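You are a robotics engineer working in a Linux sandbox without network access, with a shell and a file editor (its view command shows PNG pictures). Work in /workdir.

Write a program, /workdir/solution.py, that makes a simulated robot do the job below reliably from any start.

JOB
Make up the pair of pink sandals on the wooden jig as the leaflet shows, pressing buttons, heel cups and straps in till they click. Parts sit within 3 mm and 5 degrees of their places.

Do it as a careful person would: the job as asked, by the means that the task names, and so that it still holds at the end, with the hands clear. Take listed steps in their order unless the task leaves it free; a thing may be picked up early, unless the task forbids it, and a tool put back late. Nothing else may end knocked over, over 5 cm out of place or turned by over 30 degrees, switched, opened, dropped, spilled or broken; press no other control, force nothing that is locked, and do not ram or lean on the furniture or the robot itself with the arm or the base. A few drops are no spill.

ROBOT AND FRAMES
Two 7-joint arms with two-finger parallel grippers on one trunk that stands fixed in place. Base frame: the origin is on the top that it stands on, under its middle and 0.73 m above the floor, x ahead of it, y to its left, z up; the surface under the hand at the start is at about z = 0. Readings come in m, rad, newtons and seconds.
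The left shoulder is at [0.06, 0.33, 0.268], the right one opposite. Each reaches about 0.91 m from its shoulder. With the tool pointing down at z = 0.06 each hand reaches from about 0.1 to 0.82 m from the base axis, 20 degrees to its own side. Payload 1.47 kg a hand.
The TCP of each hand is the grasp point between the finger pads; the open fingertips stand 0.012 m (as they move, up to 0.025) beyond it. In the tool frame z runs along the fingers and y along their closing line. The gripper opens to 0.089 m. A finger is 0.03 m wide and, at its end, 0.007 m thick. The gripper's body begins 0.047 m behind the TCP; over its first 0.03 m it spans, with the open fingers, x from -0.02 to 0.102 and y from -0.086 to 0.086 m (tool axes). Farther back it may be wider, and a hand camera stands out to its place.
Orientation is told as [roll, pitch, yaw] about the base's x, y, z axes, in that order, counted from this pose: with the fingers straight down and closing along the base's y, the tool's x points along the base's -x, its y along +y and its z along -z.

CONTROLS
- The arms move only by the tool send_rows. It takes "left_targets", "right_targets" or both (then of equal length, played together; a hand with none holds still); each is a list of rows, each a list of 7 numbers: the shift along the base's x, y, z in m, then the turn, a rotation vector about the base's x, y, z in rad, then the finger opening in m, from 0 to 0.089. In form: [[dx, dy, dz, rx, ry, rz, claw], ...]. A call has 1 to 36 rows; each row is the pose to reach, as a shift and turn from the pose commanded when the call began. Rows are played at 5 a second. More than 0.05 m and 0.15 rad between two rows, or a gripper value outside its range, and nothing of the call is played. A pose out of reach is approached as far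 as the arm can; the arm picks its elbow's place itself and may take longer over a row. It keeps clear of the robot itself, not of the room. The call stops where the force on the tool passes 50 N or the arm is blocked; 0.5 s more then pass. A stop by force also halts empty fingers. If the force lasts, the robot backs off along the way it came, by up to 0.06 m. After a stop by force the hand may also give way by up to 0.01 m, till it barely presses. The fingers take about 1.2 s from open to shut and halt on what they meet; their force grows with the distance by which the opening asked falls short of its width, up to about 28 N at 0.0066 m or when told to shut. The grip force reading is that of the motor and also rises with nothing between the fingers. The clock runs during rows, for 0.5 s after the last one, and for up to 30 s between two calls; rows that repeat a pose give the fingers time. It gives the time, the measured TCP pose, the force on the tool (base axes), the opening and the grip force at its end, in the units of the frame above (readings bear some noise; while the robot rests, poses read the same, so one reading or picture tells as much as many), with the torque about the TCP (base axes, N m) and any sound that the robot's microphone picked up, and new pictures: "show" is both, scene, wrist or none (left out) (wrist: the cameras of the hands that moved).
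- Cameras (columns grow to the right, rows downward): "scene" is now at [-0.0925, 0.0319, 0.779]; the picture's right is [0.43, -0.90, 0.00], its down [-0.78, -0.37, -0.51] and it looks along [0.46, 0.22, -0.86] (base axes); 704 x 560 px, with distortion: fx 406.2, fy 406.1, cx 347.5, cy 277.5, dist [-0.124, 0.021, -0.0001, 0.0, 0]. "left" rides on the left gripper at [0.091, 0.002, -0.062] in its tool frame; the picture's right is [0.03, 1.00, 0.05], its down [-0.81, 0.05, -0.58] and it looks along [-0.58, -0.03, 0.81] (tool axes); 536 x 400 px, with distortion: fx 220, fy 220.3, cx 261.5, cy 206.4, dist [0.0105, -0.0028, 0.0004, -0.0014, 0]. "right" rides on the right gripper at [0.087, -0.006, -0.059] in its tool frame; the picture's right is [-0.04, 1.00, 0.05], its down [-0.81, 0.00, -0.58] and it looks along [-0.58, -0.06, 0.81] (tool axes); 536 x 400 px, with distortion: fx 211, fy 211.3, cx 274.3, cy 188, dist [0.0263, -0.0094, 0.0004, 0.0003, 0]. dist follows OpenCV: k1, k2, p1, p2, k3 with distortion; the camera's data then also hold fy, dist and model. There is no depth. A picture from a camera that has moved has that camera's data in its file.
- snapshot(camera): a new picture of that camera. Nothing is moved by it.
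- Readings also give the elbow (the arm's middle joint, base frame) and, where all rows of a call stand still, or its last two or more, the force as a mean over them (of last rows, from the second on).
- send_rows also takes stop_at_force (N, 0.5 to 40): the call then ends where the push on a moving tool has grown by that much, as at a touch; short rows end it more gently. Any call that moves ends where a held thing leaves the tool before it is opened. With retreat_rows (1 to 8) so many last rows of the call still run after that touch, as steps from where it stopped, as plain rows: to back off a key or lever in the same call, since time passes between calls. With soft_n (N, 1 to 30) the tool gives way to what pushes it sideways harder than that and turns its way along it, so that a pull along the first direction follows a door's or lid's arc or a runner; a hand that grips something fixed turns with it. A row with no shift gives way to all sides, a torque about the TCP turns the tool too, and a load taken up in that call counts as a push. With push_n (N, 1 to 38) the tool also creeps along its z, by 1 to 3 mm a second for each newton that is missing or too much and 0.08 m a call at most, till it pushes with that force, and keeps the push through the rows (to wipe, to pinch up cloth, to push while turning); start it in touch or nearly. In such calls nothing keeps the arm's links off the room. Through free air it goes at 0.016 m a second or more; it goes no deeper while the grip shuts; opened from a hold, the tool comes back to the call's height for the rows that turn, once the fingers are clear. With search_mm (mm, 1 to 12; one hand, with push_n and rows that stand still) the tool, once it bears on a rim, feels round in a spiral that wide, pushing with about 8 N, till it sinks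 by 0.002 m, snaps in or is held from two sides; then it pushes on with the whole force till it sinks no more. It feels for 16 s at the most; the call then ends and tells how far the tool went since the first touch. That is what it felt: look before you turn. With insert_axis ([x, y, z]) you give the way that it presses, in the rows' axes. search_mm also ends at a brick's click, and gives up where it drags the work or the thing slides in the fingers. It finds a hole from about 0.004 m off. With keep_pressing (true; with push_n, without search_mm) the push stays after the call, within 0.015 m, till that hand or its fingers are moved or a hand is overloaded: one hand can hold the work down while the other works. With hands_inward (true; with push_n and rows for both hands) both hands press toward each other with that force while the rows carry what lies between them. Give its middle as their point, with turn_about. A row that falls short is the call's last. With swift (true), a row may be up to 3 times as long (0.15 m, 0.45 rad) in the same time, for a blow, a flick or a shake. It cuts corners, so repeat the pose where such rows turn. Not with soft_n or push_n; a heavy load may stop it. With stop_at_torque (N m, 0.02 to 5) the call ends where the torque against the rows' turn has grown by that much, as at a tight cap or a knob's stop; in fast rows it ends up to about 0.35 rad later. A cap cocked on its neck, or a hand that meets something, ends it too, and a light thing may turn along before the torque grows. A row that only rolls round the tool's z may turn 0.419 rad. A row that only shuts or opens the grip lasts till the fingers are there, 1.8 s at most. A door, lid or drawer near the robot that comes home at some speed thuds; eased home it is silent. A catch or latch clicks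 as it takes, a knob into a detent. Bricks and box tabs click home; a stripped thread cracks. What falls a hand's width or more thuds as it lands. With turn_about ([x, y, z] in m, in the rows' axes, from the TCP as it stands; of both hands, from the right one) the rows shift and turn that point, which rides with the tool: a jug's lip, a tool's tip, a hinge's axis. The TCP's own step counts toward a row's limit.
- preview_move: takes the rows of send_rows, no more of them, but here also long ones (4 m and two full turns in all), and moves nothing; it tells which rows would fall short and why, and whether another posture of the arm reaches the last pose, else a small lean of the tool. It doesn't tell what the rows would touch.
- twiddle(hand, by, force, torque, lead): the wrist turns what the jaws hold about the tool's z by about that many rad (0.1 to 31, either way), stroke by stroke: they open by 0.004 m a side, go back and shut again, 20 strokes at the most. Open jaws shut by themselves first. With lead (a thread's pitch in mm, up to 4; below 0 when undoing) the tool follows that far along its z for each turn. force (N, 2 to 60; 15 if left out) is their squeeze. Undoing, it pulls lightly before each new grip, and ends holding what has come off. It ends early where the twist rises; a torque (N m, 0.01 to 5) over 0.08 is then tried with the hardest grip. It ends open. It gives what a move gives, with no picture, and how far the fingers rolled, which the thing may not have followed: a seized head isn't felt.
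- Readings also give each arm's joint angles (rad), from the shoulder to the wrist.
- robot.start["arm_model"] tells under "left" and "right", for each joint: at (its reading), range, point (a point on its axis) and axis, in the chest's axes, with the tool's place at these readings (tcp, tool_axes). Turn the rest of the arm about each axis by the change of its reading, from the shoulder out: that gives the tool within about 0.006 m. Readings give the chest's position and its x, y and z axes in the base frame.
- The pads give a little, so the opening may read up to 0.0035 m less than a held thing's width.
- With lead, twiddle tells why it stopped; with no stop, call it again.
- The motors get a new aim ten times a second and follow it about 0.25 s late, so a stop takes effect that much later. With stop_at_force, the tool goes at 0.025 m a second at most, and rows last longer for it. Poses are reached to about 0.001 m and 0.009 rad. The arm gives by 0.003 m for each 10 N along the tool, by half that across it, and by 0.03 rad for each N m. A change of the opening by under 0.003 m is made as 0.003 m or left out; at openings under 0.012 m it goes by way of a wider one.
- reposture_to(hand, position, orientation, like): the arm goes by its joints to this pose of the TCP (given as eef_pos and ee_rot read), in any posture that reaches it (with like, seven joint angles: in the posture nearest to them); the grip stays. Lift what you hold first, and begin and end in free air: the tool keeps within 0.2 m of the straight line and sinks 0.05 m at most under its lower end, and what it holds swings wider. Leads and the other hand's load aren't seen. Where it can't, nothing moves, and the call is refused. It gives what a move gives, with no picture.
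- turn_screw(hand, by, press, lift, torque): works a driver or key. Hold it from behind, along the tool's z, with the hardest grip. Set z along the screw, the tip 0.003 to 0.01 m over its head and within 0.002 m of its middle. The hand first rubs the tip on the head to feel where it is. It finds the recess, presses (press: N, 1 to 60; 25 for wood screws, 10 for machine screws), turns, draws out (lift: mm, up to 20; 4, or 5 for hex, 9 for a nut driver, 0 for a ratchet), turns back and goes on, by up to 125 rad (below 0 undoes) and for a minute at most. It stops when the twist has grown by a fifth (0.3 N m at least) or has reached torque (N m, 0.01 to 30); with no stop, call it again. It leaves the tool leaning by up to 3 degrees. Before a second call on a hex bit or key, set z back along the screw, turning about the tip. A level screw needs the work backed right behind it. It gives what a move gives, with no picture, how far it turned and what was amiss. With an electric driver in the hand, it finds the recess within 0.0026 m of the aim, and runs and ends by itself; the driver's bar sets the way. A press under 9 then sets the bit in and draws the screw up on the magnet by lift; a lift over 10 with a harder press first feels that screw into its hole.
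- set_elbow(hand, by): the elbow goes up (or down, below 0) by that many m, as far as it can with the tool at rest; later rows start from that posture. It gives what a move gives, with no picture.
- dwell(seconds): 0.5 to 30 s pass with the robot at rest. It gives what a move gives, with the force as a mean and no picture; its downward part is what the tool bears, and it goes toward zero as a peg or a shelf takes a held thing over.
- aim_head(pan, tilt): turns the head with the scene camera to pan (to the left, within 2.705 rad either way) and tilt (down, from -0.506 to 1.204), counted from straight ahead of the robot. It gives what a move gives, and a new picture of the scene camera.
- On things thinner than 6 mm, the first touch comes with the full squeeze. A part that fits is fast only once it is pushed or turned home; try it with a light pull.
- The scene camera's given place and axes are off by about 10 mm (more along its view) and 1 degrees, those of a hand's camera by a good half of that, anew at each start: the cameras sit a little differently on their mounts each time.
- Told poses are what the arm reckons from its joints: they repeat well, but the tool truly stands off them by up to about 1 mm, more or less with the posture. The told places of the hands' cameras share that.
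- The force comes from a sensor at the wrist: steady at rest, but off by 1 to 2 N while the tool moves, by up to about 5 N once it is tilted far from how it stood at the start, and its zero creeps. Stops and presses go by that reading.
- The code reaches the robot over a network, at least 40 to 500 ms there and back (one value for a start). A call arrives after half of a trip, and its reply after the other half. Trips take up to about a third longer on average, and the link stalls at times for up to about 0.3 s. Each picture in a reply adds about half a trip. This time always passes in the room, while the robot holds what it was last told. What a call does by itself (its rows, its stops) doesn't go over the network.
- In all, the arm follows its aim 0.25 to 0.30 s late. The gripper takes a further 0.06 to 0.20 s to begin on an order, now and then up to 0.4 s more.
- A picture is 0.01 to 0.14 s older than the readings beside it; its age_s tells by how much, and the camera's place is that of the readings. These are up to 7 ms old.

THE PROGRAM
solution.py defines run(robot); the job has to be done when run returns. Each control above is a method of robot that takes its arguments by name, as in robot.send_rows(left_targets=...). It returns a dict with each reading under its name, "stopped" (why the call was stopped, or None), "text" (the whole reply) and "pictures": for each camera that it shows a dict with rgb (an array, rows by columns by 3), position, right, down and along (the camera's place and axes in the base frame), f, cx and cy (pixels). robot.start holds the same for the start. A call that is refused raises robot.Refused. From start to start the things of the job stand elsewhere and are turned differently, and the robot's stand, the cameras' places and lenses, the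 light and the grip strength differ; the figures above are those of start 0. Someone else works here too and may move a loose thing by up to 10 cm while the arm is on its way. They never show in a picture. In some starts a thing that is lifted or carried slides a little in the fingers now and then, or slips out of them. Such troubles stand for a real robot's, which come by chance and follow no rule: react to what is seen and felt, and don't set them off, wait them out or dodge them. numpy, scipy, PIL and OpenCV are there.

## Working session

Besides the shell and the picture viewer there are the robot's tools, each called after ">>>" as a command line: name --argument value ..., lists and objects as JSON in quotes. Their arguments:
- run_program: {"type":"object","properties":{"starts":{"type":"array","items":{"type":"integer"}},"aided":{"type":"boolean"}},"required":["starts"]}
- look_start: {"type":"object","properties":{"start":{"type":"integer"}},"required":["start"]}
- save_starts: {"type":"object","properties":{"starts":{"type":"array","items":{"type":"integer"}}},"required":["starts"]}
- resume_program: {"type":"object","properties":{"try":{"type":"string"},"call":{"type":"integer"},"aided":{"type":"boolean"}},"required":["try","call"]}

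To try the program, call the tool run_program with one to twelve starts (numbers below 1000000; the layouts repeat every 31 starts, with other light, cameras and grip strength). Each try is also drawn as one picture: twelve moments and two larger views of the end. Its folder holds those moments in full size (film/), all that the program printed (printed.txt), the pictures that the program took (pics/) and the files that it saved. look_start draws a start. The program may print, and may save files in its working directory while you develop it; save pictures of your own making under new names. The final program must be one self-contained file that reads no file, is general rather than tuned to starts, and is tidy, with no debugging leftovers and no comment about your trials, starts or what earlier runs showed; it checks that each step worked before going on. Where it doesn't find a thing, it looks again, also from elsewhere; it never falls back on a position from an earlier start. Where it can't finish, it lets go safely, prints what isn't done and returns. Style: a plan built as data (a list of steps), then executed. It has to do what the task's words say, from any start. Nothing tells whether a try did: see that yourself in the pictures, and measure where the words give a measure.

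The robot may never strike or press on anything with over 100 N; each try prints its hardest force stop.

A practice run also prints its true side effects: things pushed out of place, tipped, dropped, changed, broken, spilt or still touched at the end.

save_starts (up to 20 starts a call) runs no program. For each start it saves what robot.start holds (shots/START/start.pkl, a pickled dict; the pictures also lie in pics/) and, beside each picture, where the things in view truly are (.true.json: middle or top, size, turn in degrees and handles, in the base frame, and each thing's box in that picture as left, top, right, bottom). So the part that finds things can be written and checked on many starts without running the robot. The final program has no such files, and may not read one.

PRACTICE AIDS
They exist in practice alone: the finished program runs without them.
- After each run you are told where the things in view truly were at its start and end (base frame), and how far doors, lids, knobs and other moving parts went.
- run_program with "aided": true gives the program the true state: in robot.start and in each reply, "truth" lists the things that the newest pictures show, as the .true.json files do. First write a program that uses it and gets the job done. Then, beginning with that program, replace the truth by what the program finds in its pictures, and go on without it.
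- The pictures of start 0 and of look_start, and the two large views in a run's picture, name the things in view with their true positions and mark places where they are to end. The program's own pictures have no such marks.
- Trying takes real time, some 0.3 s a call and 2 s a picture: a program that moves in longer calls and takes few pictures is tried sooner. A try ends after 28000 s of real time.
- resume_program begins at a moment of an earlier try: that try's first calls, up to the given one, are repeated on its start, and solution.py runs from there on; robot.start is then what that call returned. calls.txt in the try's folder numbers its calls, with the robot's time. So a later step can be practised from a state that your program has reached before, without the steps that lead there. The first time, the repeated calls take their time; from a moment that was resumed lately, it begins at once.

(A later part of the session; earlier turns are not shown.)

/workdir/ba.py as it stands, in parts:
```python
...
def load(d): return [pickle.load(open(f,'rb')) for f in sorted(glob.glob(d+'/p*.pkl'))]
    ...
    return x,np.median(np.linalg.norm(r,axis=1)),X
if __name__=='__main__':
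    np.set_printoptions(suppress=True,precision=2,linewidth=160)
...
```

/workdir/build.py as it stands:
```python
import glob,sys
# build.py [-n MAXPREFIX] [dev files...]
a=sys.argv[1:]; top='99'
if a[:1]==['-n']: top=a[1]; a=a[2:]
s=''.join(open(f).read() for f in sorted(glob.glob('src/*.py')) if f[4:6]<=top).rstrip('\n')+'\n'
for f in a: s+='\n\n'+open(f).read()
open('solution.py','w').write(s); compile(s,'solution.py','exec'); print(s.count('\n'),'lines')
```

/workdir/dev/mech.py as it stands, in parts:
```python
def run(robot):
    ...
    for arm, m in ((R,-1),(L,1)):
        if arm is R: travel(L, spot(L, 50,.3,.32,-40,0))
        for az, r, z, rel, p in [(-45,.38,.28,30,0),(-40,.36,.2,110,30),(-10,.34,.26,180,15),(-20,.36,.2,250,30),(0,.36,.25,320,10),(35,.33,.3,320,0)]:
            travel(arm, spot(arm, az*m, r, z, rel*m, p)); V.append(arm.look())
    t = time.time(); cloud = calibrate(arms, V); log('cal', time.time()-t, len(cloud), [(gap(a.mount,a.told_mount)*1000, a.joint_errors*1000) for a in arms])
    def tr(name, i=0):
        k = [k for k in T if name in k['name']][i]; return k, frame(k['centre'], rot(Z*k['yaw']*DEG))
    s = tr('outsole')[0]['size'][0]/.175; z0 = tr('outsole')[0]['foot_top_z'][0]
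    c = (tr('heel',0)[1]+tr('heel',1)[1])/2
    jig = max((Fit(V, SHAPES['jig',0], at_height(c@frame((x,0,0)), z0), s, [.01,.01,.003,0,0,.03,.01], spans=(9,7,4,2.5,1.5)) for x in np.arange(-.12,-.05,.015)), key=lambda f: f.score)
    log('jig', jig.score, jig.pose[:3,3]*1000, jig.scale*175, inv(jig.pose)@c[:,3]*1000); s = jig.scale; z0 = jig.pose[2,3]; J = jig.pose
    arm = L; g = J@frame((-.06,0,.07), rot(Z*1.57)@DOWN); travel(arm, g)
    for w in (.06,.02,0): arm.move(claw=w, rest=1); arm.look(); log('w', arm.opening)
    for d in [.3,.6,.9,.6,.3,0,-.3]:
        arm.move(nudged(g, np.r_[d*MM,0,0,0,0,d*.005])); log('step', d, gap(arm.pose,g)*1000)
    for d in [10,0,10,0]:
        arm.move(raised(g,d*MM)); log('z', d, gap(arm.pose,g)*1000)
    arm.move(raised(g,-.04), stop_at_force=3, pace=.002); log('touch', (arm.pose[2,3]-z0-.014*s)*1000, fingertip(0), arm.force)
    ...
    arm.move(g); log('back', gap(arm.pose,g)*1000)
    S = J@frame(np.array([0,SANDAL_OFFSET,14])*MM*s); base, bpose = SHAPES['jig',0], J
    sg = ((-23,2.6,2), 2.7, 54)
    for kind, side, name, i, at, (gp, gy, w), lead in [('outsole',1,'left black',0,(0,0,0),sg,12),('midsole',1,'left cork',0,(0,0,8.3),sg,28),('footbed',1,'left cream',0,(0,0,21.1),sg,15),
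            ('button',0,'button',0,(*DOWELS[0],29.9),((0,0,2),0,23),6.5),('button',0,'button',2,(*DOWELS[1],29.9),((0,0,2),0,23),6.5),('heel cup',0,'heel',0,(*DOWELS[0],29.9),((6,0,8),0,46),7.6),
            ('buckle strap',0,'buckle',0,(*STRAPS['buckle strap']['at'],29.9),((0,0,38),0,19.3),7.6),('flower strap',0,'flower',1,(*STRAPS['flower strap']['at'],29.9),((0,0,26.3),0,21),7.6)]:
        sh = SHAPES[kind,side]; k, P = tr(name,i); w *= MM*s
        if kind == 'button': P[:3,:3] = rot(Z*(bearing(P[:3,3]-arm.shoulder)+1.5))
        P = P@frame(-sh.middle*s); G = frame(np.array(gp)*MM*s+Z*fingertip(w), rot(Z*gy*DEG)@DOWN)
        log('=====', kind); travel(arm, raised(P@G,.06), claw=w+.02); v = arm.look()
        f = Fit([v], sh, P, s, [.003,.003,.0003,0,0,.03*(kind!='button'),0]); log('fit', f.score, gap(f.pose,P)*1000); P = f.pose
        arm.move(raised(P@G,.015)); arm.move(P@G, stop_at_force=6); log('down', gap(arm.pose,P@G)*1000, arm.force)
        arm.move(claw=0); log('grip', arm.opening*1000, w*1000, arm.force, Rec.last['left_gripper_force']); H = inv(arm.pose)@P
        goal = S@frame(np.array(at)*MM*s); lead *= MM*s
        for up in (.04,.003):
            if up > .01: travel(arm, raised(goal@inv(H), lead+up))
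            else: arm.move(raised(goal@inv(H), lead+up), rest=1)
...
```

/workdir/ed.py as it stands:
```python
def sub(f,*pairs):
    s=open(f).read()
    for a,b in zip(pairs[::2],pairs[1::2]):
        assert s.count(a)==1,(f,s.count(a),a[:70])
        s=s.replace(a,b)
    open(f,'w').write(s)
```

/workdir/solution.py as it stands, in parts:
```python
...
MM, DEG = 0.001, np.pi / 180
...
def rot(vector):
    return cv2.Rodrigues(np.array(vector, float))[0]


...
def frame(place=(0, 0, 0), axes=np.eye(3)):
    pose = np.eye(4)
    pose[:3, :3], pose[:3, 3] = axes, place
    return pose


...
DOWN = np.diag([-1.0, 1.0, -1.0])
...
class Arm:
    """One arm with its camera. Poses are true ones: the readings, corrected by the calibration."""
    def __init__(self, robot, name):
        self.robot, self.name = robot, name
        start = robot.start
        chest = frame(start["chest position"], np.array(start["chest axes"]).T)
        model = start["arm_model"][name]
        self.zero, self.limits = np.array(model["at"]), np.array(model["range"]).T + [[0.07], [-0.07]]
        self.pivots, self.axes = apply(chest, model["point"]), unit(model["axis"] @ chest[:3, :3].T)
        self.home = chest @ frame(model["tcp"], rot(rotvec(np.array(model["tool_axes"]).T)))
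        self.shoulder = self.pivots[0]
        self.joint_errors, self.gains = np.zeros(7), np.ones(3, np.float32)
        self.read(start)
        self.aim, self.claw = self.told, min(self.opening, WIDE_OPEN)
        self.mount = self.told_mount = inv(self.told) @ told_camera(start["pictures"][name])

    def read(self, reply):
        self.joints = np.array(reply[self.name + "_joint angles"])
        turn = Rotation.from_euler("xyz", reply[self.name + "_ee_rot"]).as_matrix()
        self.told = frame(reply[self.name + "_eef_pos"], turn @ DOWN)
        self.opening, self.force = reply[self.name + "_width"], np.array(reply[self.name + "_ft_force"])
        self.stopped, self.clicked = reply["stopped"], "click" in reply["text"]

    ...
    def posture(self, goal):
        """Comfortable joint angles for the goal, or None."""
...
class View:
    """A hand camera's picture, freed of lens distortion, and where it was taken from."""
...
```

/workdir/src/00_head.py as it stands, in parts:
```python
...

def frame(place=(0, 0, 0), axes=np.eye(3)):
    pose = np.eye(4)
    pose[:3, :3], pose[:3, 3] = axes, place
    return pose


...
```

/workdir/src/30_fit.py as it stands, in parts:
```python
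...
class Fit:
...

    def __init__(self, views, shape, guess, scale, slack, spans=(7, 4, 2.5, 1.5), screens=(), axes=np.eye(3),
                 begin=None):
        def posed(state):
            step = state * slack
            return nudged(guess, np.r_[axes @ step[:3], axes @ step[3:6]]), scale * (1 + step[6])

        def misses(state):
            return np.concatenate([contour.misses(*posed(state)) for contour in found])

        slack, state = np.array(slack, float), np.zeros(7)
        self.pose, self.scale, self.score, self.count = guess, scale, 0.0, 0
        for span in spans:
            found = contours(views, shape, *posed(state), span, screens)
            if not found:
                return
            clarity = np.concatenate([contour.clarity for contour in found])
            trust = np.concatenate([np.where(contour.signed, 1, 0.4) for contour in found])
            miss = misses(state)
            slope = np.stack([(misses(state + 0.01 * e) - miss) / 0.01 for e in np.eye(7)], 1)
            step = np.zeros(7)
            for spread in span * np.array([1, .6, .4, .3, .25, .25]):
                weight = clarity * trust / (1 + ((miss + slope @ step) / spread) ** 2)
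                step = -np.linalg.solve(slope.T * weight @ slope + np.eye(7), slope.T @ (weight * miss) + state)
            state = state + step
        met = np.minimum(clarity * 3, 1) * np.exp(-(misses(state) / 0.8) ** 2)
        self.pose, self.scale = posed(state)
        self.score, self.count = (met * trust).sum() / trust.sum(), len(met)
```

View /workdir/shots/27/pics/000_scene.png

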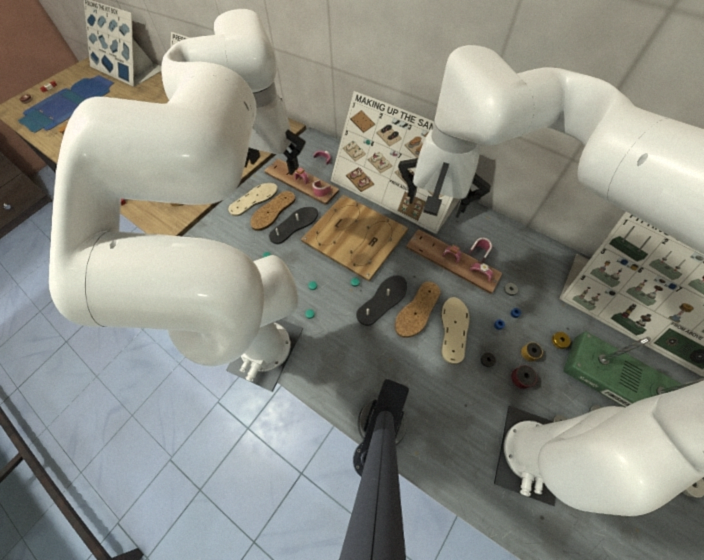

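```bash
cd /workdir && python3 - <<'E'
import ed
ed.sub('dev/mech.py',"c = (tr('heel',0)[1]+tr('heel',1)[1])/2","c = (tr('buckle',0)[1]+tr('buckle',1)[1])/2","np.arange(-.12,-.05,.015)","np.arange(-.14,-.05,.012)")
import pickle,numpy as np
p=pickle.load(open('shots/27/start.pkl','rb'))
print(p['arm_model']['left']['range']);print(p['text'][:1500])
E
python3 build.py dev/rec.py dev/mech.py && cat > t4.py <<'E'
import pickle,time
exec(open('solution.py').read())
class R: start=pickle.load(open('shots/27/start.pkl','rb'))
L=Arm(R,'left'); Rr=Arm(R,'right')
for yaw in range(-40,30,5):
    t=time.time();print(yaw,L.posture(frame((.44,.25,.05),rot(Z*yaw*DEG)@DOWN)),time.time()-t)
def spot(arm, az, r, z, rel, pitch): return frame(arm.shoulder*(1,1,0) + rot(Z*az*DEG)@(r,0,z), rot(Z*(az+rel)*DEG)@rot(Y*pitch*DEG)@DOWN)
for arm,m in((Rr,-1),(L,1)):
  for az, r, z, rel, p in [(-45,.38,.28,30,0),(-40,.36,.2,110,30),(-10,.34,.26,180,15),(-20,.36,.2,250,30),(0,.36,.25,320,10),(35,.33,.3,320,0)]:
    print(arm.posture(spot(arm, az*m, r, z, rel*m, p)))
v=View(L,R.start['pictures']['left']); im=v.raw.copy(); im[v.free==0]//=np.array([1,2,2],np.uint8); cv2.imwrite('v/a.png',im[...,::-1])
E
OMP_NUM_THREADS=1 python3 t4.py
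```

```text
[[-3.05433, 3.05433], [-2.02458, 2.05949], [-3.05433, 3.05433], [-0.05236, 3.15905], [-3.05433, 3.05433], [-1.65806, 3.10669], [-3.05433, 3.05433]]
t: 0.0
left_eef_pos: [0.3693, 0.4007, 0.3075]
left_ee_rot: [0.0, 0.0, 0.0]
left_ft_force: [0.0, 0.0, 0.0]
left_wrist_torque: [0.0, 0.0, 0.0]
left_width: 0.0888
left_gripper_force: 0.2
left_joint angles: [-0.805, -0.627, 0.433, 2.313, 0.251, 1.415, 2.655]
left_elbow: [-0.016, 0.2189, 0.5329]
right_eef_pos: [0.3893, 0.0421, 0.2988]
right_ee_rot: [0.0, 0.0, -0.002]
right_ft_force: [0.0, 0.0, 0.0]
right_wrist_torque: [0.0, 0.0, 0.0]
right_width: 0.0888
right_gripper_force: 0.0
right_joint angles: [0.773, 0.061, 0.077, 1.766, -0.005, 1.314, -2.29]
right_elbow: [0.107, -0.2779, 0.5571]
chest position: [-0.0001, 0.0001, 0.2679]
chest axes: [[1.0, -0.0003, 0.0], [0.0003, 1.0, 0.0], [0.0, 0.0, 1.0]]
head pan, tilt: [0.384, 1.026]
714 lines
-40 [ 0.21  0.08 -0.    2.54  0.    0.52  2.65] 0.0025255680084228516
-35 [ 0.21  0.08 -0.    2.54  0.    0.52  2.74] 0.0023529529571533203
-30 [ 0.21  0.08 -0.    2.54  0.    0.52  2.83] 0.0023734569549560547
-25 [ 0.21  0.08 -0.    2.54  0.    0.52  2.91] 0.0021851062774658203
-20 [ 0.3   0.08 -0.09  2.54  0.02  0.52  2.98] 0.0026731491088867188
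-15 None 0.003373861312866211
-10 None 0.0030951499938964844
-5 None 0.002870798110961914
0 [ 0.21  0.08 -0.    2.54  0.    0.52 -2.93] 0.0020983219146728516
5 [ 0.21  0.08 -0.    2.54  0.    0.52 -2.85] 0.002257823944091797
10 [ 0.21  0.08 -0.    2.54  0.    0.52 -2.76] 0.002264738082885742
15 [ 0.21  0.08 -0.    2.54  0.    0.52 -2.67] 0.0022563934326171875
20 [ 0.21  0.08 -0.    2.54  0.    0.52 -2.58] 0.0022542476654052734
25 [ 0.21  0.08 -0.    2.54  0.    0.52 -2.5 ] 0.0024077892303466797
[ 0.79 -0.33  0.    2.22 -0.    1.25 -2.62]
[ 0.41 -0.37  0.01  2.56  0.63  1.01 -1.86]
[ 0.17 -0.69  0.    2.62  0.    0.95  0.  ]
[ 0.64 -0.37 -0.01  2.56 -0.63  1.01  1.86]
[ 0.07 -0.27 -0.01  2.24 -0.11  1.32  2.54]
[-0.61 -0.51  0.    2.31  0.    1.34  2.44]
[ 0.79 -0.33 -0.    2.22 -0.    1.25 -2.62]
[ 0.41 -0.37  0.01  2.56  0.63  1.01 -1.86]
[ 0.17 -0.69 -0.    2.62 -0.    0.95 -0.  ]
[ 0.64 -0.37 -0.01  2.56 -0.63  1.01  1.86]
[ 0.07 -0.27 -0.01  2.24 -0.11  1.32  2.54]
[-0.61 -0.51 -0.    2.31 -0.    1.34  2.44]
```

View /workdir/v/a.png

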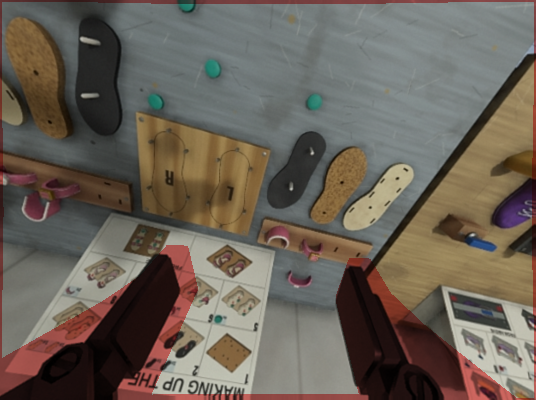

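```bash
cd /workdir && python3 - <<'E'
import ed
ed.sub('dev/mech.py',"rot(Z*gy*DEG)@DOWN)","rot(Z*(gy+180)*DEG)@DOWN)")
ed.sub('src/30_fit.py',", axes=np.eye(3),\n                 begin=None):",", axes=np.eye(3)):")
E
python3 build.py dev/rec.py dev/mech.py
```

```text
713 lines
```

>>> run_program --starts '[27]' --aided true

```text
start 27: the program ran to its end; ended at 300 s after 231 calls; force stops 1, the hardest at 50 N; side effects: none; picture: runs/006_start27/film.png
truly, at the start (base frame, m): left black outsole middle [0.433, 0.44, 0.013], turned -23.0 degrees; left cork midsole middle [0.298, 0.004, 0.001], turned 167.0 degrees; left cream footbed middle [0.48, 0.616, -0.001], turned -26.0 degrees; right black outsole middle [0.291, 0.101, 0.013], turned -23.0 degrees; right cork midsole middle [0.458, 0.529, 0.001], turned 163.0 degrees; right cream footbed middle [0.278, -0.098, -0.001], turned 10.0 degrees; teal cushion button middle [0.3, 0.461, -0.001], turned -19.0 degrees; teal cushion button middle [0.182, 0.265, -0.001], turned 148.0 degrees; pink heel cup middle [0.583, 0.416, 0.02], turned -13.0 degrees; pink buckle strap middle [0.607, 0.497, 0.026], turned -13.0 degrees; pink flower strap middle [0.741, 0.479, 0.005], turned 164.0 degrees; teal cushion button middle [0.314, 0.189, -0.001], turned 161.0 degrees; teal cushion button middle [0.261, 0.294, -0.001], turned 139.0 degrees; pink heel cup middle [0.54, -0.114, 0.016], turned 164.0 degrees; pink buckle strap middle [0.484, -0.039, 0.026], turned -13.0 degrees; pink flower strap middle [0.463, -0.129, 0.02], turned -13.0 degrees
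truly, at the end (base frame, m): left black outsole middle [0.476, 0.307, 0.027], turned -12.0 degrees; left cork midsole middle [0.476, 0.307, 0.025], turned -12.0 degrees; left cream footbed middle [0.477, 0.353, 0.028], turned 7.0 degrees; right black outsole middle [0.291, 0.101, 0.013], turned -23.0 degrees; right cork midsole middle [0.458, 0.529, 0.001], turned 163.0 degrees; right cream footbed middle [0.278, -0.098, -0.001], turned 10.0 degrees; teal cushion button middle [0.414, 0.397, -0.001], turned 177.0 degrees; teal cushion button middle [0.182, 0.265, -0.001], turned 148.0 degrees; pink heel cup middle [0.446, 0.335, 0.052], turned 173.0 degrees; pink buckle strap middle [0.479, 0.326, 0.061], turned -14.0 degrees; pink flower strap middle [0.741, 0.479, 0.005], turned 164.0 degrees; teal cushion button middle [0.314, 0.189, -0.001], turned 161.0 degrees; teal cushion button middle [0.261, 0.294, -0.001], turned 139.0 degrees; pink heel cup middle [0.54, -0.114, 0.016], turned 164.0 degrees; pink buckle strap middle [0.484, -0.039, 0.026], turned -13.0 degrees; pink flower strap middle [0.509, 0.168, 0.019], turned 41.0 degrees
```

```bash
cd /workdir && cut -c1-250 runs/006_start27/log.txt | head -150
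```

```text
[2 t2] travel True dt 2.5 [ 0.64  0.3   0.   -0.52  2.95 -1.47] q [-1.   -0.62  0.09  2.33  0.06  1.43  2.38] want [-0.87 -0.61 -0.    2.33 -0.    1.43  2.44]
[4 t5] travel True dt 2.2 [ 0.1   0.08  0.3  -1.93 -0.52 -2.2 ] q [ 0.75 -0.33  0.03  2.23  0.01  1.25 -2.63] want [ 0.79 -0.33  0.    2.22 -0.    1.25 -2.62]
[7 t9] travel True dt 4.1 [ 0.08 -0.01  0.1  -0.97  1.49  3.27] q [ 0.55 -0.38 -0.12  2.57  0.59  0.98 -1.82] want [ 0.41 -0.37  0.01  2.56  0.63  1.01 -1.86]
[10 t13] travel True dt 4.5 [-0.36  0.02  0.1  -0.39  2.17 -5.06] q [-0.08 -0.7   0.21  2.62  0.19  0.96 -0.16] want [ 0.17 -0.69  0.    2.62  0.    0.95  0.  ]
[13 t18] travel True dt 4.6 [-0.41  0.01  0.4  -0.11 -2.36 -1.07] q [-0.46 -0.74  1.02  2.6   0.14  0.85  1.25] want [ 0.64 -0.37 -0.01  2.56 -0.63  1.01  1.86]
[16 t22] travel True dt 4.0 [-0.3  -0.52 -0.2  -1.96 -2.26  0.65] q [-1.13 -0.56  1.    2.22  0.34  1.38  2.12] want [ 0.07 -0.27 -0.01  2.24 -0.11  1.32  2.54]
[19 t25] travel True dt 3.0 [ 0.32 -0.1  -0.1   2.81  2.26 -5.73] q [-1.36 -0.64  0.56  2.3   0.33  1.4   2.11] want [-0.61 -0.51  0.    2.31  0.    1.34  2.44]
[21 t25]   > left hand would fall short: row 13, 14, 15, 16, 17, 18, 19, 20, 21, 22 (row 13: the arm would meet the robot's body; short by 0.006 m and 1.728 rad; another posture of the arm reaches the last pose)
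[24 t43] travel False dt 18.2 [-0.   -0.42 -0.2  -1.04 -3.86  0.2 ] q [ 0.78 -0.33  0.01  2.22  0.    1.25 -2.62] want [ 0.79 -0.33 -0.    2.22 -0.    1.25 -2.62]
[27 t47] travel True dt 4.1 [-0.13 -0.12 -0.1  -1.45 -2.24 -1.77] q [ 0.57 -0.38 -0.14  2.57  0.57  0.99 -1.81] want [ 0.41 -0.37  0.01  2.56  0.63  1.01 -1.86]
[30 t52] travel True dt 4.5 [ 0.03  0.34  0.2  -0.31 -1.77  2.06] q [-0.06 -0.7   0.2   2.62  0.18  0.96 -0.15] want [ 0.17 -0.69 -0.    2.62 -0.    0.95 -0.  ]
[33 t56] travel True dt 4.5 [ 0.19 -0.25 -0.1  -1.07  0.9   0.07] q [-0.45 -0.73  1.01  2.6   0.12  0.85  1.26] want [ 0.64 -0.37 -0.01  2.56 -0.63  1.01  1.86]
[36 t60] travel True dt 4.2 [ 0.7  -0.12 -0.5   1.21 -1.63  3.52] q [-1.11 -0.55  0.98  2.23  0.32  1.37  2.13] want [ 0.07 -0.27 -0.01  2.24 -0.11  1.32  2.54]
[39 t63] travel True dt 2.9 [ 0.02 -0.14 -0.2   2.17  1.82  1.74] q [-1.35 -0.63  0.56  2.29  0.32  1.41  2.12] want [-0.61 -0.51 -0.    2.31 -0.    1.34  2.44]
[40 t63] cal 0.9451484680175781 213 [(array([-2.72,  4.91,  2.84, -1.37,  0.15,  7.22]), array([ 0.77, -0.02,  0.6 ,  0.88, -0.33, -1.28, -0.01])), (array([ 1.03,  1.54,  2.7 , -7.97, -2.81, -4.93]), array([ 0.35,  0.16, -0.84,  0.05,  0.23,  0.03,  
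[40 t63] jig 0.7624749053190346 [463.19 247.59  -5.68] 178.6261865102988 [  84.38    0.36   31.68 1000.  ]
[41 t63]   > left hand would fall short: row 21, 22, 23, 24, 25, 26, 27, 28, 29, 30, 31, 32 (row 21: joint 2, 7 at its end (1 is at the shoulder); short by 0.005 m and 1.85 rad; another posture of the arm reaches 
[43 t80] travel False dt 16.2 [ 1.03  0.75 -0.4   2.42  2.91 -0.81] q [-0.19 -0.08  0.39  2.67  0.06  0.54 -1.64] want [ 0.2  -0.07 -0.    2.67  0.    0.54 -1.6 ]
[45 t81] w 0.0599
[47 t83] w 0.02
[49 t85] w 0.0
[50 t86] step 0.3 [-0.13 -0.15  0.1  -2.42 -2.91  0.81]
[51 t87] step 0.6 [ 0.67  0.25  0.2  -2.43 -2.91  0.81]
[52 t88] step 0.9 [ 0.67  0.15  0.2  -2.43 -2.91  0.81]
[53 t89] step 0.6 [ 0.67  0.25  0.2  -2.43 -2.91  0.81]
[54 t90] step 0.3 [-0.23 -0.15 -0.1  -2.87 -4.86  0.81]
[55 t90] step 0 [-0.23 -0.05 -0.1  -2.42 -2.91  0.81]
[56 t91] step -0.3 [-0.23 -0.05 -0.1  -2.42 -2.91  0.81]
[57 t92] z 10 [-0.42 -0.24 10.29 -2.82 -4.86  0.83]
[58 t93] z 0 [-0.33  0.25  0.3  -2.42 -2.91  0.81]
[59 t94] z 10 [-0.22  0.06  9.79 -2.15 -1.94  0.83]
[60 t95] z 0 [-0.23 -0.35  0.3  -2.2  -1.94  0.81]
[61 t100]   > stopped in row 19 (left hand): the force on the tool changed by as much as was asked; the commanded pose now lies on the row's line, as far along as the tool got
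[61 t100] touch 24.445735210615812 0.024258639865002145 [-0.1 -0.2  0.2]
[62 t101] still 24.445840443586818 [-0.2 -0.2  0.3]
[63 t102] back [-0.83  0.35 -0.    3.04  3.01  0.81]
[63 t102] ===== outsole
[65 t106] travel True dt 4.4 [-0.13 -0.35 -0.57  3.63 -3.31  2.92] q [-0.52 -0.05  0.19  2.58  0.02  0.61 -0.71] want [-0.33 -0.05 -0.    2.59  0.    0.6  -0.69]
[66 t106] fit 0.8128280834399632 [ 0.46 -0.68 -0.1   0.    0.   -0.58]
[68 t108] down [-0.15  0.44  0.12 -3.85  3.2  -4.39] [0.4 0.1 0. ]
[69 t110] grip 38.9 55.11893755174935 [0.3 2.1 3. ] 25.3
[71 t113] travel True dt 2.8 [0.36 0.47 0.19 7.24 0.75 1.52] q [-0.35 -0.    0.38  2.5   0.02  0.64 -0.16] want [ 0.03 -0.    0.    2.5   0.01  0.64 -0.15]
[72 t113] held 0.17241213918189813 304 [ -0.13  -0.78   0.6  -29.6   -1.15  -3.55] vs nominal [ -0.17   0.03   1.64 -25.87  -1.51  -3.94]
[72 t113] base 0.7396556580708159 222 [-0.44 -0.07  0.28  0.    0.   -2.65]
[74 t115] held 0.15489365064114852 310 [-0.41 -0.15  0.32  1.73 -1.75 -1.6 ] vs nominal [ -0.58  -0.12   1.97 -24.14  -3.23  -5.57]
[74 t115] base 0.6836818905911433 149 [-0.65 -0.15 -0.19  0.    0.    1.08]
[75 t116] in 7.34919167356658 [ 0.09  0.39  7.6   2.33  2.32 -2.76] [ 0.2 -0.3 -0.5]
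[76 t117] in 1.0 [-0.04  0.07  1.13 -5.35 -0.31 -2.79] [ 0.  -0.1 -0.3]
[77 t118] in -1.0 [-0.06 -0.01 -0.36 -7.32  0.07 -3.8 ] [0.  0.6 1.1]
[80 t121] after 0.7488754266305903 [ 0.75 -0.12 -0.31  0.    0.    0.75] [477.6  306.97  27.15] [([0.477, 0.308, 0.027], -13.0, 0, [0.009, 0.046])]
[80 t121] ===== midsole
[83 t130] travel True dt 9.6 [ 0.73  0.03 -0.44 -2.2   2.79 -0.06] q [ 0.15  0.14  0.75  2.4  -0.16  0.65 -2.29] want [ 0.91  0.1  -0.    2.41  0.    0.64 -2.41]
[84 t130] fit 0.9692581358598089 [ 0.19 -0.38  0.06  0.    0.    4.64]
[86 t133] down [-0.28  0.27 -0.33  1.88 -2.47 -4.68] [0.4 0.1 0.3]
[87 t135] grip 55.9 55.11893755174935 [ 0.5 -0.1  0.2] 27.0
[90 t144] travel True dt 9.4 [0.01 0.09 0.84 1.42 0.19 1.3 ] q [-0.39 -0.06  0.43  2.48  0.04  0.72 -0.18] want [ 0.04 -0.05  0.    2.48  0.    0.72 -0.15]
[91 t144] held 0.5821964524975034 240 [ 0.7  -0.55  0.05  0.26 -4.11  2.36] vs nominal [ 0.57 -0.75 -0.13  2.55 -2.   -2.32]
[91 t144] base 0.0 0 [0. 0. 0. 0. 0. 0.]
[93 t145] held 0.5546821424724654 244 [-0.11  0.02  0.02  3.26  0.29 -0.48] vs nominal [ 0.47 -0.73 -0.1   5.81 -1.7  -2.8 ]
[93 t145] base 0.0 0 [0. 0. 0. 0. 0. 0.]
[94 t147] in 17.148113904988687 [-0.67 -0.22 16.74  2.52  2.87 -3.27] [ 0.3  0.  -0.1]
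[95 t148] in 1.0 [-0.38 -0.27  0.66  1.45  3.04 -3.29] [ 0.2 -0.3 -0.1]
[96 t149] in -1.0 [-0.38 -0.08  0.36  2.43  2.85 -4.29] [-1.1 -1.6  2.9]
[99 t152] after 0.7727393880351114 [ 0.09 -0.22  0.09  0.    0.   -0.48] [477.69 306.75  23.98] [([0.477, 0.308, 0.025], -13.0, 0, [0.018, 0.031])]
[99 t152] ===== footbed
[101 t155] travel True dt 3.3 [ 0.4  -0.46 -0.18  0.01 -4.08 -0.44] q [-0.8   0.31  0.16  2.11 -0.07  0.73 -0.99] want [-0.64  0.31 -0.    2.11  0.    0.72 -1.05]
[102 t155] fit 0.9534116587909504 [ 1.35 -1.02 -0.03  0.    0.    6.18]
[104 t158] down [ 0.12  0.45  0.14 -0.14  3.98 -5.75] [0.1 0.1 0.2]
[105 t160] grip 47.7 55.11893755174935 [-0.4 -1.3  4.2] 26.7
[107 t163] travel True dt 3.5 [ 1.31 -0.17  0.21  6.27 -4.27  3.71] q [-0.38 -0.07  0.42  2.48  0.05  0.73 -0.19] want [ 0.04 -0.06 -0.    2.48 -0.    0.72 -0.14]
[108 t163] held 0.21429400223361378 335 [  2.36   1.9    1.5  -14.95 -42.24  -5.28] vs nominal [  2.91   2.43   2.89 -17.23 -40.63  -6.1 ]
[108 t163] base 0.0 0 [0. 0. 0. 0. 0. 0.]
[110 t165] held 0.2167784388470122 335 [-0.46 -0.19 -0.36 -2.76  7.35 -1.82] vs nominal [  2.45   2.24   2.52 -20.05 -33.28  -7.8 ]
[110 t165] base 0.0 0 [0. 0. 0. 0. 0. 0.]
[111 t166] in 9.186489591958225 [ 0.05  0.35 11.84 -1.77 -3.94  3.51] [-2.8 -0.3  7. ]
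[112 t167] in 1.0 [-0.6   0.46  2.79 -0.47 -2.17  3.53] [-5.3 -0.4 13.6]
[113 t168] in -1.0 [-0.49 -0.2   2.76 -3.79 -3.57  0.42] [-0.7  0.1  5. ]
[116 t171] after 0.25091377617454635 [-0.25  3.51  0.72  0.    0.   -2.91] [477.43 310.27  35.63] [([0.474, 0.312, 0.05], -12.0, 24, [0.031, 0.07])]
[116 t171] ===== button
[118 t178] travel True dt 6.9 [ 0.63 -0.3  -0.36  0.23  2.55  2.21] q [-0.84 -0.44  0.4   2.91  0.28  0.66  1.3 ] want [-0.5  -0.41 -0.    2.92 -0.    0.64  1.5 ]
[119 t178] fit 0.7530395932853907 [ 0.99 -1.04 -0.02  0.    0.    0.  ]
[121 t180] down [ 0.28 -0.17  0.46 -0.44 -2.76 -2.39] [ 0.2 -0.1  0.3]
[122 t182] grip 23.7 23.476584512782132 [ 0.1 -0.2  0.3] 27.8
[124 t189] travel True dt 7.0 [ 0.54 -0.09  0.2   3.79 -2.13  1.02] q [-0.31 -0.19  0.32  2.6   0.1   0.73 -0.3 ] want [ 0.01 -0.18  0.    2.6   0.    0.73 -0.22]
[125 t189] held 0.9024349718079503 23 [-0.19 -0.49 -0.04 -0.38 -1.58 -0.  ] vs nominal [ 0.18 -0.61  0.22  1.95 -0.03 -2.39]
[125 t189] base 0.2394537311567924 316 [ 0.01  0.01  0.56  0.    0.   -5.71]
[127 t190] held 0.9489992741148706 23 [ -1.27   0.03  -0.55  -1.41 -12.02   0.  ] vs nominal [ -1.09  -0.58  -0.33   0.56 -12.06  -2.38]
[127 t190] base 0.009081812683456937 291 [ 0.21 -0.1   0.04  0.    0.    0.34]
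[128 t192] in 5.0 [-0.5   0.41  8.15  0.8   7.78 -4.76] [-1.1 -0.1  3.7]
[129 t192] in 3.0 [-0.78  0.3   5.05  0.54  6.8  -4.76] [-10.3  -1.5  21.5]
[130 t193] in 2.0 [-0.78  0.49  4.25  0.54  6.8  -4.76] [-3.1  0.1  8.8]
[131 t194] in 1.0 [-0.78  0.49  3.96  0.54  6.8  -4.77] [-3.1  0.1  9.5]
[132 t195] in 0 [-0.23  0.28  3.55  0.06  4.86 -6.77] [-2.8  0.1 10.5]
[133 t196] in -2.0 [-0.23  0.7   2.76  1.02  8.74 -6.77] [-5.  -0.1 13.3]
[134 t197] in -4.0 [ 0.06  0.36  4.66 -0.91  9.22 -6.78] [-13.2   1.5  28.7]
[135 t198] in -6.0 [ 0.15  0.24 11.45 -1.86  9.47 -6.77] [-17.7   1.   44.2]
[138 t201] after 0.0587239743378329 [-0.52 -0.15  0.09  0.    0.    0.  ] [419.45 324.67  45.04] [([0.422, 0.331, 0.058], -149.0, 24, [0.046, 0.069]), ([0.182, 0.265, -0.001], 148.0, 0, [-0.006, 0.004]), ([0.314, 0.189, -0.001], 161.0, 0, [-0.006, 0.
[138 t201] ===== button
[140 t206] travel True dt 4.7 [ 0.68  0.3  -0.35 -3.49 -0.03  1.68] q [-0.21 -0.46  0.81  2.84  0.51  0.7   1.13] want [ 0.51 -0.34 -0.    2.86 -0.    0.62  1.5 ]
[141 t206] fit 0.6586907447549392 [-0.49 -0.42 -0.01  0.    0.    0.  ]
[143 t208]   > stopped in row 1 (left hand): the force on the tool changed by as much as was asked; the commanded pose now lies on the row's line, as far along as the tool got
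[143 t208] down [ 0.04 -0.25 11.13 -0.62 -2.22 -1.91] [-0.3  0.3  2.9]
[144 t210] grip 0.0 23.476584512782132 [ 0.  -0.1  0.1] 21.3
[146 t214] travel True dt 4.2 [ 0.05 -0.15  0.06 -2.23  1.25 -1.79] q [-0.39  0.04  0.44  2.32 -0.02  0.78 -0.17] want [ 0.05  0.04  0.    2.32  0.01  0.78 -0.19]
[147 t214] held 0.0 16 [ 0.  0. -0.  0.  0.  0.] vs nominal [ 0.02  0.31 10.93  4.19 -2.7  -1.91]
[147 t214] base 0.20041521123621028 213 [ 0.05 -0.11 -0.05  0.    0.   -1.05]
[149 t216] held 0.0 16 [ 0. -0.  0. -0. -0. -0.] vs nominal [ 0.02  0.31 10.93  4.19 -2.7  -1.91]
[149 t216] base 0.1230668674006891 219 [ 0.42  0.02 -0.07  0.    0.   -0.05]
[150 t217] in 5.0 [-0.3  -0.11  4.53  2.08 -1.28  2.83] [ 0.2 -0.4  0.1]
[151 t218] in 3.0 [-0.2   0.29  3.13  2.07 -1.28  2.82] [0.2 0.  0.4]
[152 t218] in 2.0 [-0.3   0.19  2.33  2.07 -1.28  2.82] [ 0.  -0.5  1.7]
[153 t219] in 1.0 [-0.24  0.09  1.83  2.3  -0.31  2.82] [0.3 0.  0.6]
[154 t220] in 0 [-0.04 -0.21  0.83  2.3  -0.31  2.82] [-0.1 -0.7  3.1]
[155 t221] in -2.0 [-0.14 -0.01 -0.07  2.3  -0.31  2.82] [-1.8 -0.7  5.8]
[156 t222]   > stops so far: 1, the hardest at 50 N | stopped in row 1 (left hand): the force on the tool passed its limit at 50 N (the readings are from after the stop); the commanded pose is now the measured one
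[156 t222] in -4.0 [-0.15 -1.23 -0.36 -3.56  5.23  2.82] [-0.3 -0.3  1.2]
[157 t224]   > stops so far: 1, the hardest at 50 N
[158 t225]   > stops so far: 1, the hardest at 50 N
[159 t225] after 0.017273716393933592 [-0.09  0.09  0.02  0.    0.    0.  ] [496.15 306.49  44.86] [([0.424, 0.336, 0.056], -146.0, 23, [0.045, 0.067]), ([0.182, 0.265, -0.001], 148.0, 0, [-0.006, 0.004]), ([0.314, 0.189, -0.001], 161.0, 0, [-0.006, 
[159 t225] ===== heel cup
[161 t228]   > stops so far: 1, the hardest at 50 N
[161 t228] travel True dt 2.5 [ 0.01  0.12  0.13 -0.79  5.84  3.35] q [-0.44  0.39  0.3   1.95 -0.15  0.82 -0.28] want [-0.16  0.37 -0.    1.95  0.    0.82 -0.39]
[162 t228] fit 0.7401322124565172 [-0.62 -0.78 -0.05  0.    0.   -2.27]
[163 t229]   > stops so far: 1, the hardest at 50 N
[164 t230]   > stops so far: 1, the hardest at 50 N
[164 t230] down [-0.12 -0.67 -0.05 -1.32 -5.42 -1.1 ] [0.2 0.  0.3]
[165 t232]   > stops so far: 1, the hardest at 50 N
[165 t232] grip 45.1 46.953169025564264 [-0.1  0.2  0.4] 26.4
[167 t235]   > stops so far: 1, the hardest at 50 N
[167 t235] travel True dt 2.7 [ 0.68 -0.13  0.15 -4.02  2.71 -0.15] q [-0.35 -0.19  0.37  2.58  0.09  0.74 -0.28] want [ 0.02 -0.17 -0.    2.57 -0.01  0.74 -0.21]
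[168 t235] held 0.5674947508282474 172 [ -1.36  -0.4    0.28 -15.73  24.96  -1.29] vs nominal [ -1.52  -0.81   0.53 -20.66  23.4   -0.31]
[168 t235] base 0.2557691379580946 312 [-0.68  2.51  0.85  0.    0.   -9.2 ]
[169 t236]   > stops so far: 1, the hardest at 50 N
[170 t236] held 0.5282166959931607 177 [-0.16  0.37 -2.38 -5.05  5.66  3.81] vs nominal [ -1.68  -0.44  -1.85 -25.76  29.01   3.5 ]
[170 t236] base 0.18199026044440983 338 [ 0.02 -1.98  0.09  0.    0.    2.37]
[171 t238]   > stops so far: 1, the hardest at 50 N
[171 t238] in 5.0 [ 3.6   1.93 14.62  9.87 -7.89  1.59] [-1.9  5.  20.1]
[172 t238]   > stops so far: 1, the hardest at 50 N
[172 t238] in 3.0 [  4.77   1.65  13.2    7.21 -10.32   1.66] [-0.8  3.2 20.6]
[173 t239]   > stops so far: 1, the hardest at 50 N
[173 t239] in 2.0 [  5.54   1.79  12.48   8.67 -12.74   1.62] [-0.3  3.9 20.4]
[174 t240]   > stops so far: 1, the hardest at 50 N
[174 t240] in 1.0 [  5.6    1.97  11.87   8.19 -14.69   1.63] [ 0.4  4.5 20.8]
[175 t242]   > stops so far: 1, the hardest at 50 N
[175 t242] in 0 [  3.1    0.63   1.93  24.18 -28.93   0.31] [ 3.4  3.1 20.7]
[176 t242]   > stops so far: 1, the hardest at 50 N
[176 t242] in -2.0 [  2.92   0.1    0.76  20.55 -22.85   3.34] [-0.2  3.5 25.8]
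[177 t243]   > stops so far: 1, the hardest at 50 N
[177 t243] in -4.0 [  3.13   0.57   0.37  23.48 -23.54   5.28] [-1.4  3.7 28.6]
[178 t244]   > stops so far: 1, the hardest at 50 N
```

View /workdir/runs/006_start27/film.png

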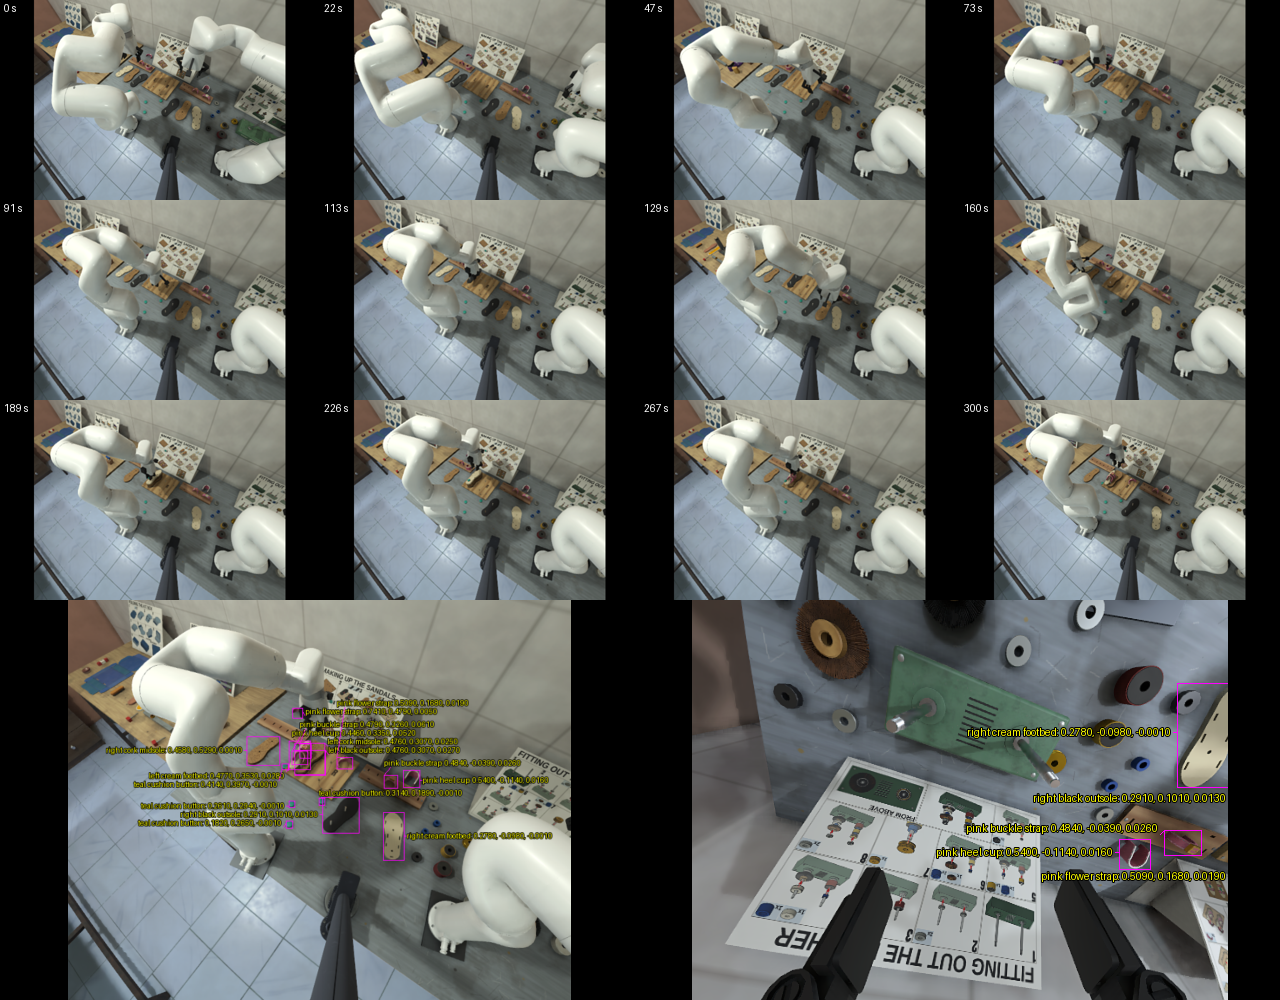

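```bash
cd /workdir && cat > rp.py <<'E'
import pickle,sys,cv2,numpy as np
def load(run):
    out=[];f=open(f'runs/{run}/rec.pkl','rb')
    while True:
        try: r=pickle.load(f)
        except Exception: break
        if not isinstance(r[2],str): out.append(r)
    return out
if __name__=='__main__':
    # rp.py run cols scale calls...
    R=load(sys.argv[1]);cols=int(sys.argv[2]);sc=float(sys.argv[3]);ims=[]
    for n in map(int,sys.argv[4:]):
        while not R[n][2].get('pictures'): n-=1
        im=list(R[n][2]['pictures'].values())[0]['rgb'][...,::-1].copy();im=cv2.resize(im,(int(536*sc),int(400*sc)),interpolation=cv2.INTER_CUBIC if sc>1 else cv2.INTER_AREA)
        cv2.putText(im,str(n),(4,16),0,.55,(0,255,255),2);ims.append(im)
    ims+=[ims[0]*0]*(-len(ims)%cols);cv2.imwrite('v/a.png',np.vstack([np.hstack(ims[i:i+cols]) for i in range(0,len(ims),cols)]))
E
python3 rp.py 006_start27 3 .9 66 72 74 91 108 110 125 168 170; grep -v "stops so far: 1, the hardest at 50 N$" runs/006_start27/log.txt | cut -c1-200 | sed -n '135,200p'
```

```text
[178 t244] in -6.0 [  3.63   0.7   -1.45  24.7  -26.93   5.28] [-1.1  3.7 29.4]
[179 t245] in -8.0 [  4.01   0.76  -2.44  26.87 -26.43   5.22] [-1.   4.2 30.4]
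[180 t246] in -10.0 [  4.61   1.67  -3.23  27.86 -26.64   7.19] [-3.2  4.3 34.2]
[183 t249] after 0.0477960704048917 [0.55 1.2  0.12 0.   0.   1.81] [421.03 326.77  55.03] [([0.449, 0.321, 0.06], 98.0, 93, [0.031, 0.09]), ([0.54, -0.114, 0.016], 164.0, 0, [-0.006, 0.037])]
[183 t249] ===== buckle strap
[185 t253] travel True dt 3.5 [-1.03 -0.34  0.06  3.38 -2.34  3.29] q [-0.53  0.46  0.27  1.74 -0.14  0.97 -0.44] want [-0.3   0.44 -0.    1.75  0.    0.96 -0.52]
[186 t253] fit 0.7415565606858447 [ 0.38 -0.98 -0.03  0.    0.   -3.04]
[188 t255] down [ 0.83  0.18 -0.01 -3.48  2.31 -0.28] [-0.1 -0.2  0.2]
[189 t257] grip 20.400000000000002 19.69991656942153 [0.  0.  0.3] 27.1
[191 t260] travel True dt 2.8 [-0.67 -0.61  0.2  -2.57 -0.63  0.85] q [-0.37 -0.09  0.4   2.37  0.05  0.86 -0.25] want [ 0.03 -0.09  0.    2.37  0.    0.86 -0.22]
[192 t260] held 0.5136537566602895 101 [ -0.4   -0.84   0.19   2.06 -11.02  -2.16] vs nominal [-0.98 -0.75 -0.02  5.98 -9.57 -2.41]
[192 t260] base 0.22520527477253816 185 [-0.26  0.46 -0.    0.    0.   -0.43]
[194 t261] held 0.5340113374359113 99 [-0.22 -0.4   0.04 -1.03  1.08 -0.6 ] vs nominal [-1.2  -1.16  0.02  4.95 -8.49 -3.01]
[194 t261] base 0.24513844229488438 168 [-0.22  0.02 -0.13  0.    0.   -1.42]
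[195 t262] in 5.0 [ 1.73  1.63 10.48  7.81  1.27  5.7 ] [-2.6  0.8 11. ]
[196 t263] in 3.0 [ 2.36  1.78  9.29 11.67 -3.85  2.75] [-1.9  1.9 11.7]
[197 t264] in 2.0 [ 3.19  2.    8.29 13.6  -4.34  2.76] [-1.9  2.2 11.6]
[198 t265] in 1.0 [ 3.81  2.52  7.79 12.37 -9.2   0.8 ] [-0.4  2.2 11.1]
[199 t266] in 0 [ 4.1   2.61  6.89 13.82 -7.5   1.79] [-0.5  3.3 11.4]
[200 t267] in -2.0 [ 4.28  2.04  5.19 12.85 -7.26  1.78] [-1.1  1.5 13.7]
[201 t268] in -4.0 [  4.5    2.73   3.5   14.27 -13.81   1.85] [-0.1  3.3 12.2]
[202 t268] in -6.0 [  4.83   4.11   1.31  18.64 -12.84   3.88] [ 0.2  4.8 11.8]
[203 t269] in -8.0 [  5.55   4.62   0.22  22.02 -11.64   3.88] [-0.7  5.  13.2]
[204 t270] in -10.0 [ 5.75  4.74  0.11 17.67 -8.47  3.81] [-1.4  5.6 17.4]
[207 t273] after 0.05179100950543693 [-1.79 -1.32  0.14  0.    0.    1.86] [469.06 314.7   59.67] [([0.479, 0.326, 0.061], -14.0, 7, [0.031, 0.09]), ([0.484, -0.039, 0.026], -13.0, 0, [-0.001, 0.052])
[207 t273] ===== flower strap
[209 t278] travel True dt 4.1 [-0.23  0.24 -0.31 -1.71 -1.3   3.4 ] q [ 0.42  0.66  0.56  1.54 -0.38  1.06  0.85] want [ 0.85  0.58 -0.    1.56  0.    1.    0.62]
[210 t278] fit 0.6391679182818883 [-0.48 -0.72  0.02  0.    0.    0.18]
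[212 t281] down [ 0.77  0.28  0.22  1.62  1.39 -5.59] [ 0.1 -0.1 -0.3]
[213 t283] grip 21.5 21.43514238123586 [0.1 0.  0. ] 27.5
[215 t286]   > stops so far: 1, the hardest at 50 N | stopped in row 12 (left hand): the held thing left the tool; the commanded pose is now the measured one
[215 t286] travel True dt 3.2 [-21.71  72.03  -0.6    1.7    1.85  -3.2 ] q [-0.27  0.2   0.5   2.09 -0.12  0.88  0.05] want [ 0.06  0.08 -0.    2.21 -0.    0.85 -0.19]
[216 t286] held 0.03869685051928083 111 [  0.69   0.15   0.18  -0.45 -10.31   1.65] vs nominal [ 0.12  0.76  0.3  -1.69 -8.6  -3.95]
[216 t286] base 0.29294493318718207 141 [ 0.04 -2.61 -0.29  0.    0.   -2.71]
[218 t288] held 0.015236867162171373 108 [ 0.61 -0.23  0.12  0.44 -8.11 -2.15] vs nominal [  0.73   0.53   0.42  -1.24 -16.7   -6.11]
[218 t288] base 0.471340918299289 121 [-0.04  0.21 -0.04  0.    0.    0.41]
[219 t289] in 5.0 [-0.57  0.59  5.21  3.76 -0.73 -0.93] [-0.1 -0.5  0. ]
[220 t290] in 3.0 [-0.14  0.66  2.72  5.18 -3.17 -0.89] [-0.1  0.   0.1]
[221 t291] in 2.0 [ 0.26  0.66  1.92  5.18 -3.17 -0.89] [-0.1  0.1  0.1]
[222 t292] in 1.0 [ 0.16  0.25  0.72  5.17 -3.17 -0.89] [-0.2 -0.1  0.1]
[223 t293] in 0 [ 0.26  0.55 -0.48  5.17 -3.17 -0.89] [ 0.4 -0.3  0.3]
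[224 t294] in -2.0 [-0.04  0.55 -1.38  5.16 -3.17 -0.9 ] [ 0.4 -0.1  0. ]
[225 t294] in -4.0 [-0.24  0.78 -3.88  5.66 -1.24 -0.9 ] [ 0.  -0.1  0. ]
[226 t295] in -6.0 [ 0.03  0.67 -6.58  3.72 -0.74 -0.94] [ 0.2  0.  -0.1]
[227 t296] in -8.0 [ 0.43  0.34 -8.47  3.21 -2.67 -0.94] [0.1 0.  0.4]
[228 t297] in -10.0 [  0.23   0.54 -10.37   3.2   -2.67  -0.94] [-0.2 -0.1  0.2]
[231 t300] after 0.06745997140141134 [-1.37  1.15  0.29  0.    0.    0.56] [517.06 299.06  53.93] [([0.741, 0.479, 0.005], 164.0, 88, [-0.007, 0.016]), ([0.509, 0.168, 0.019], 41.0, 88, [0.007, 0.031]
```

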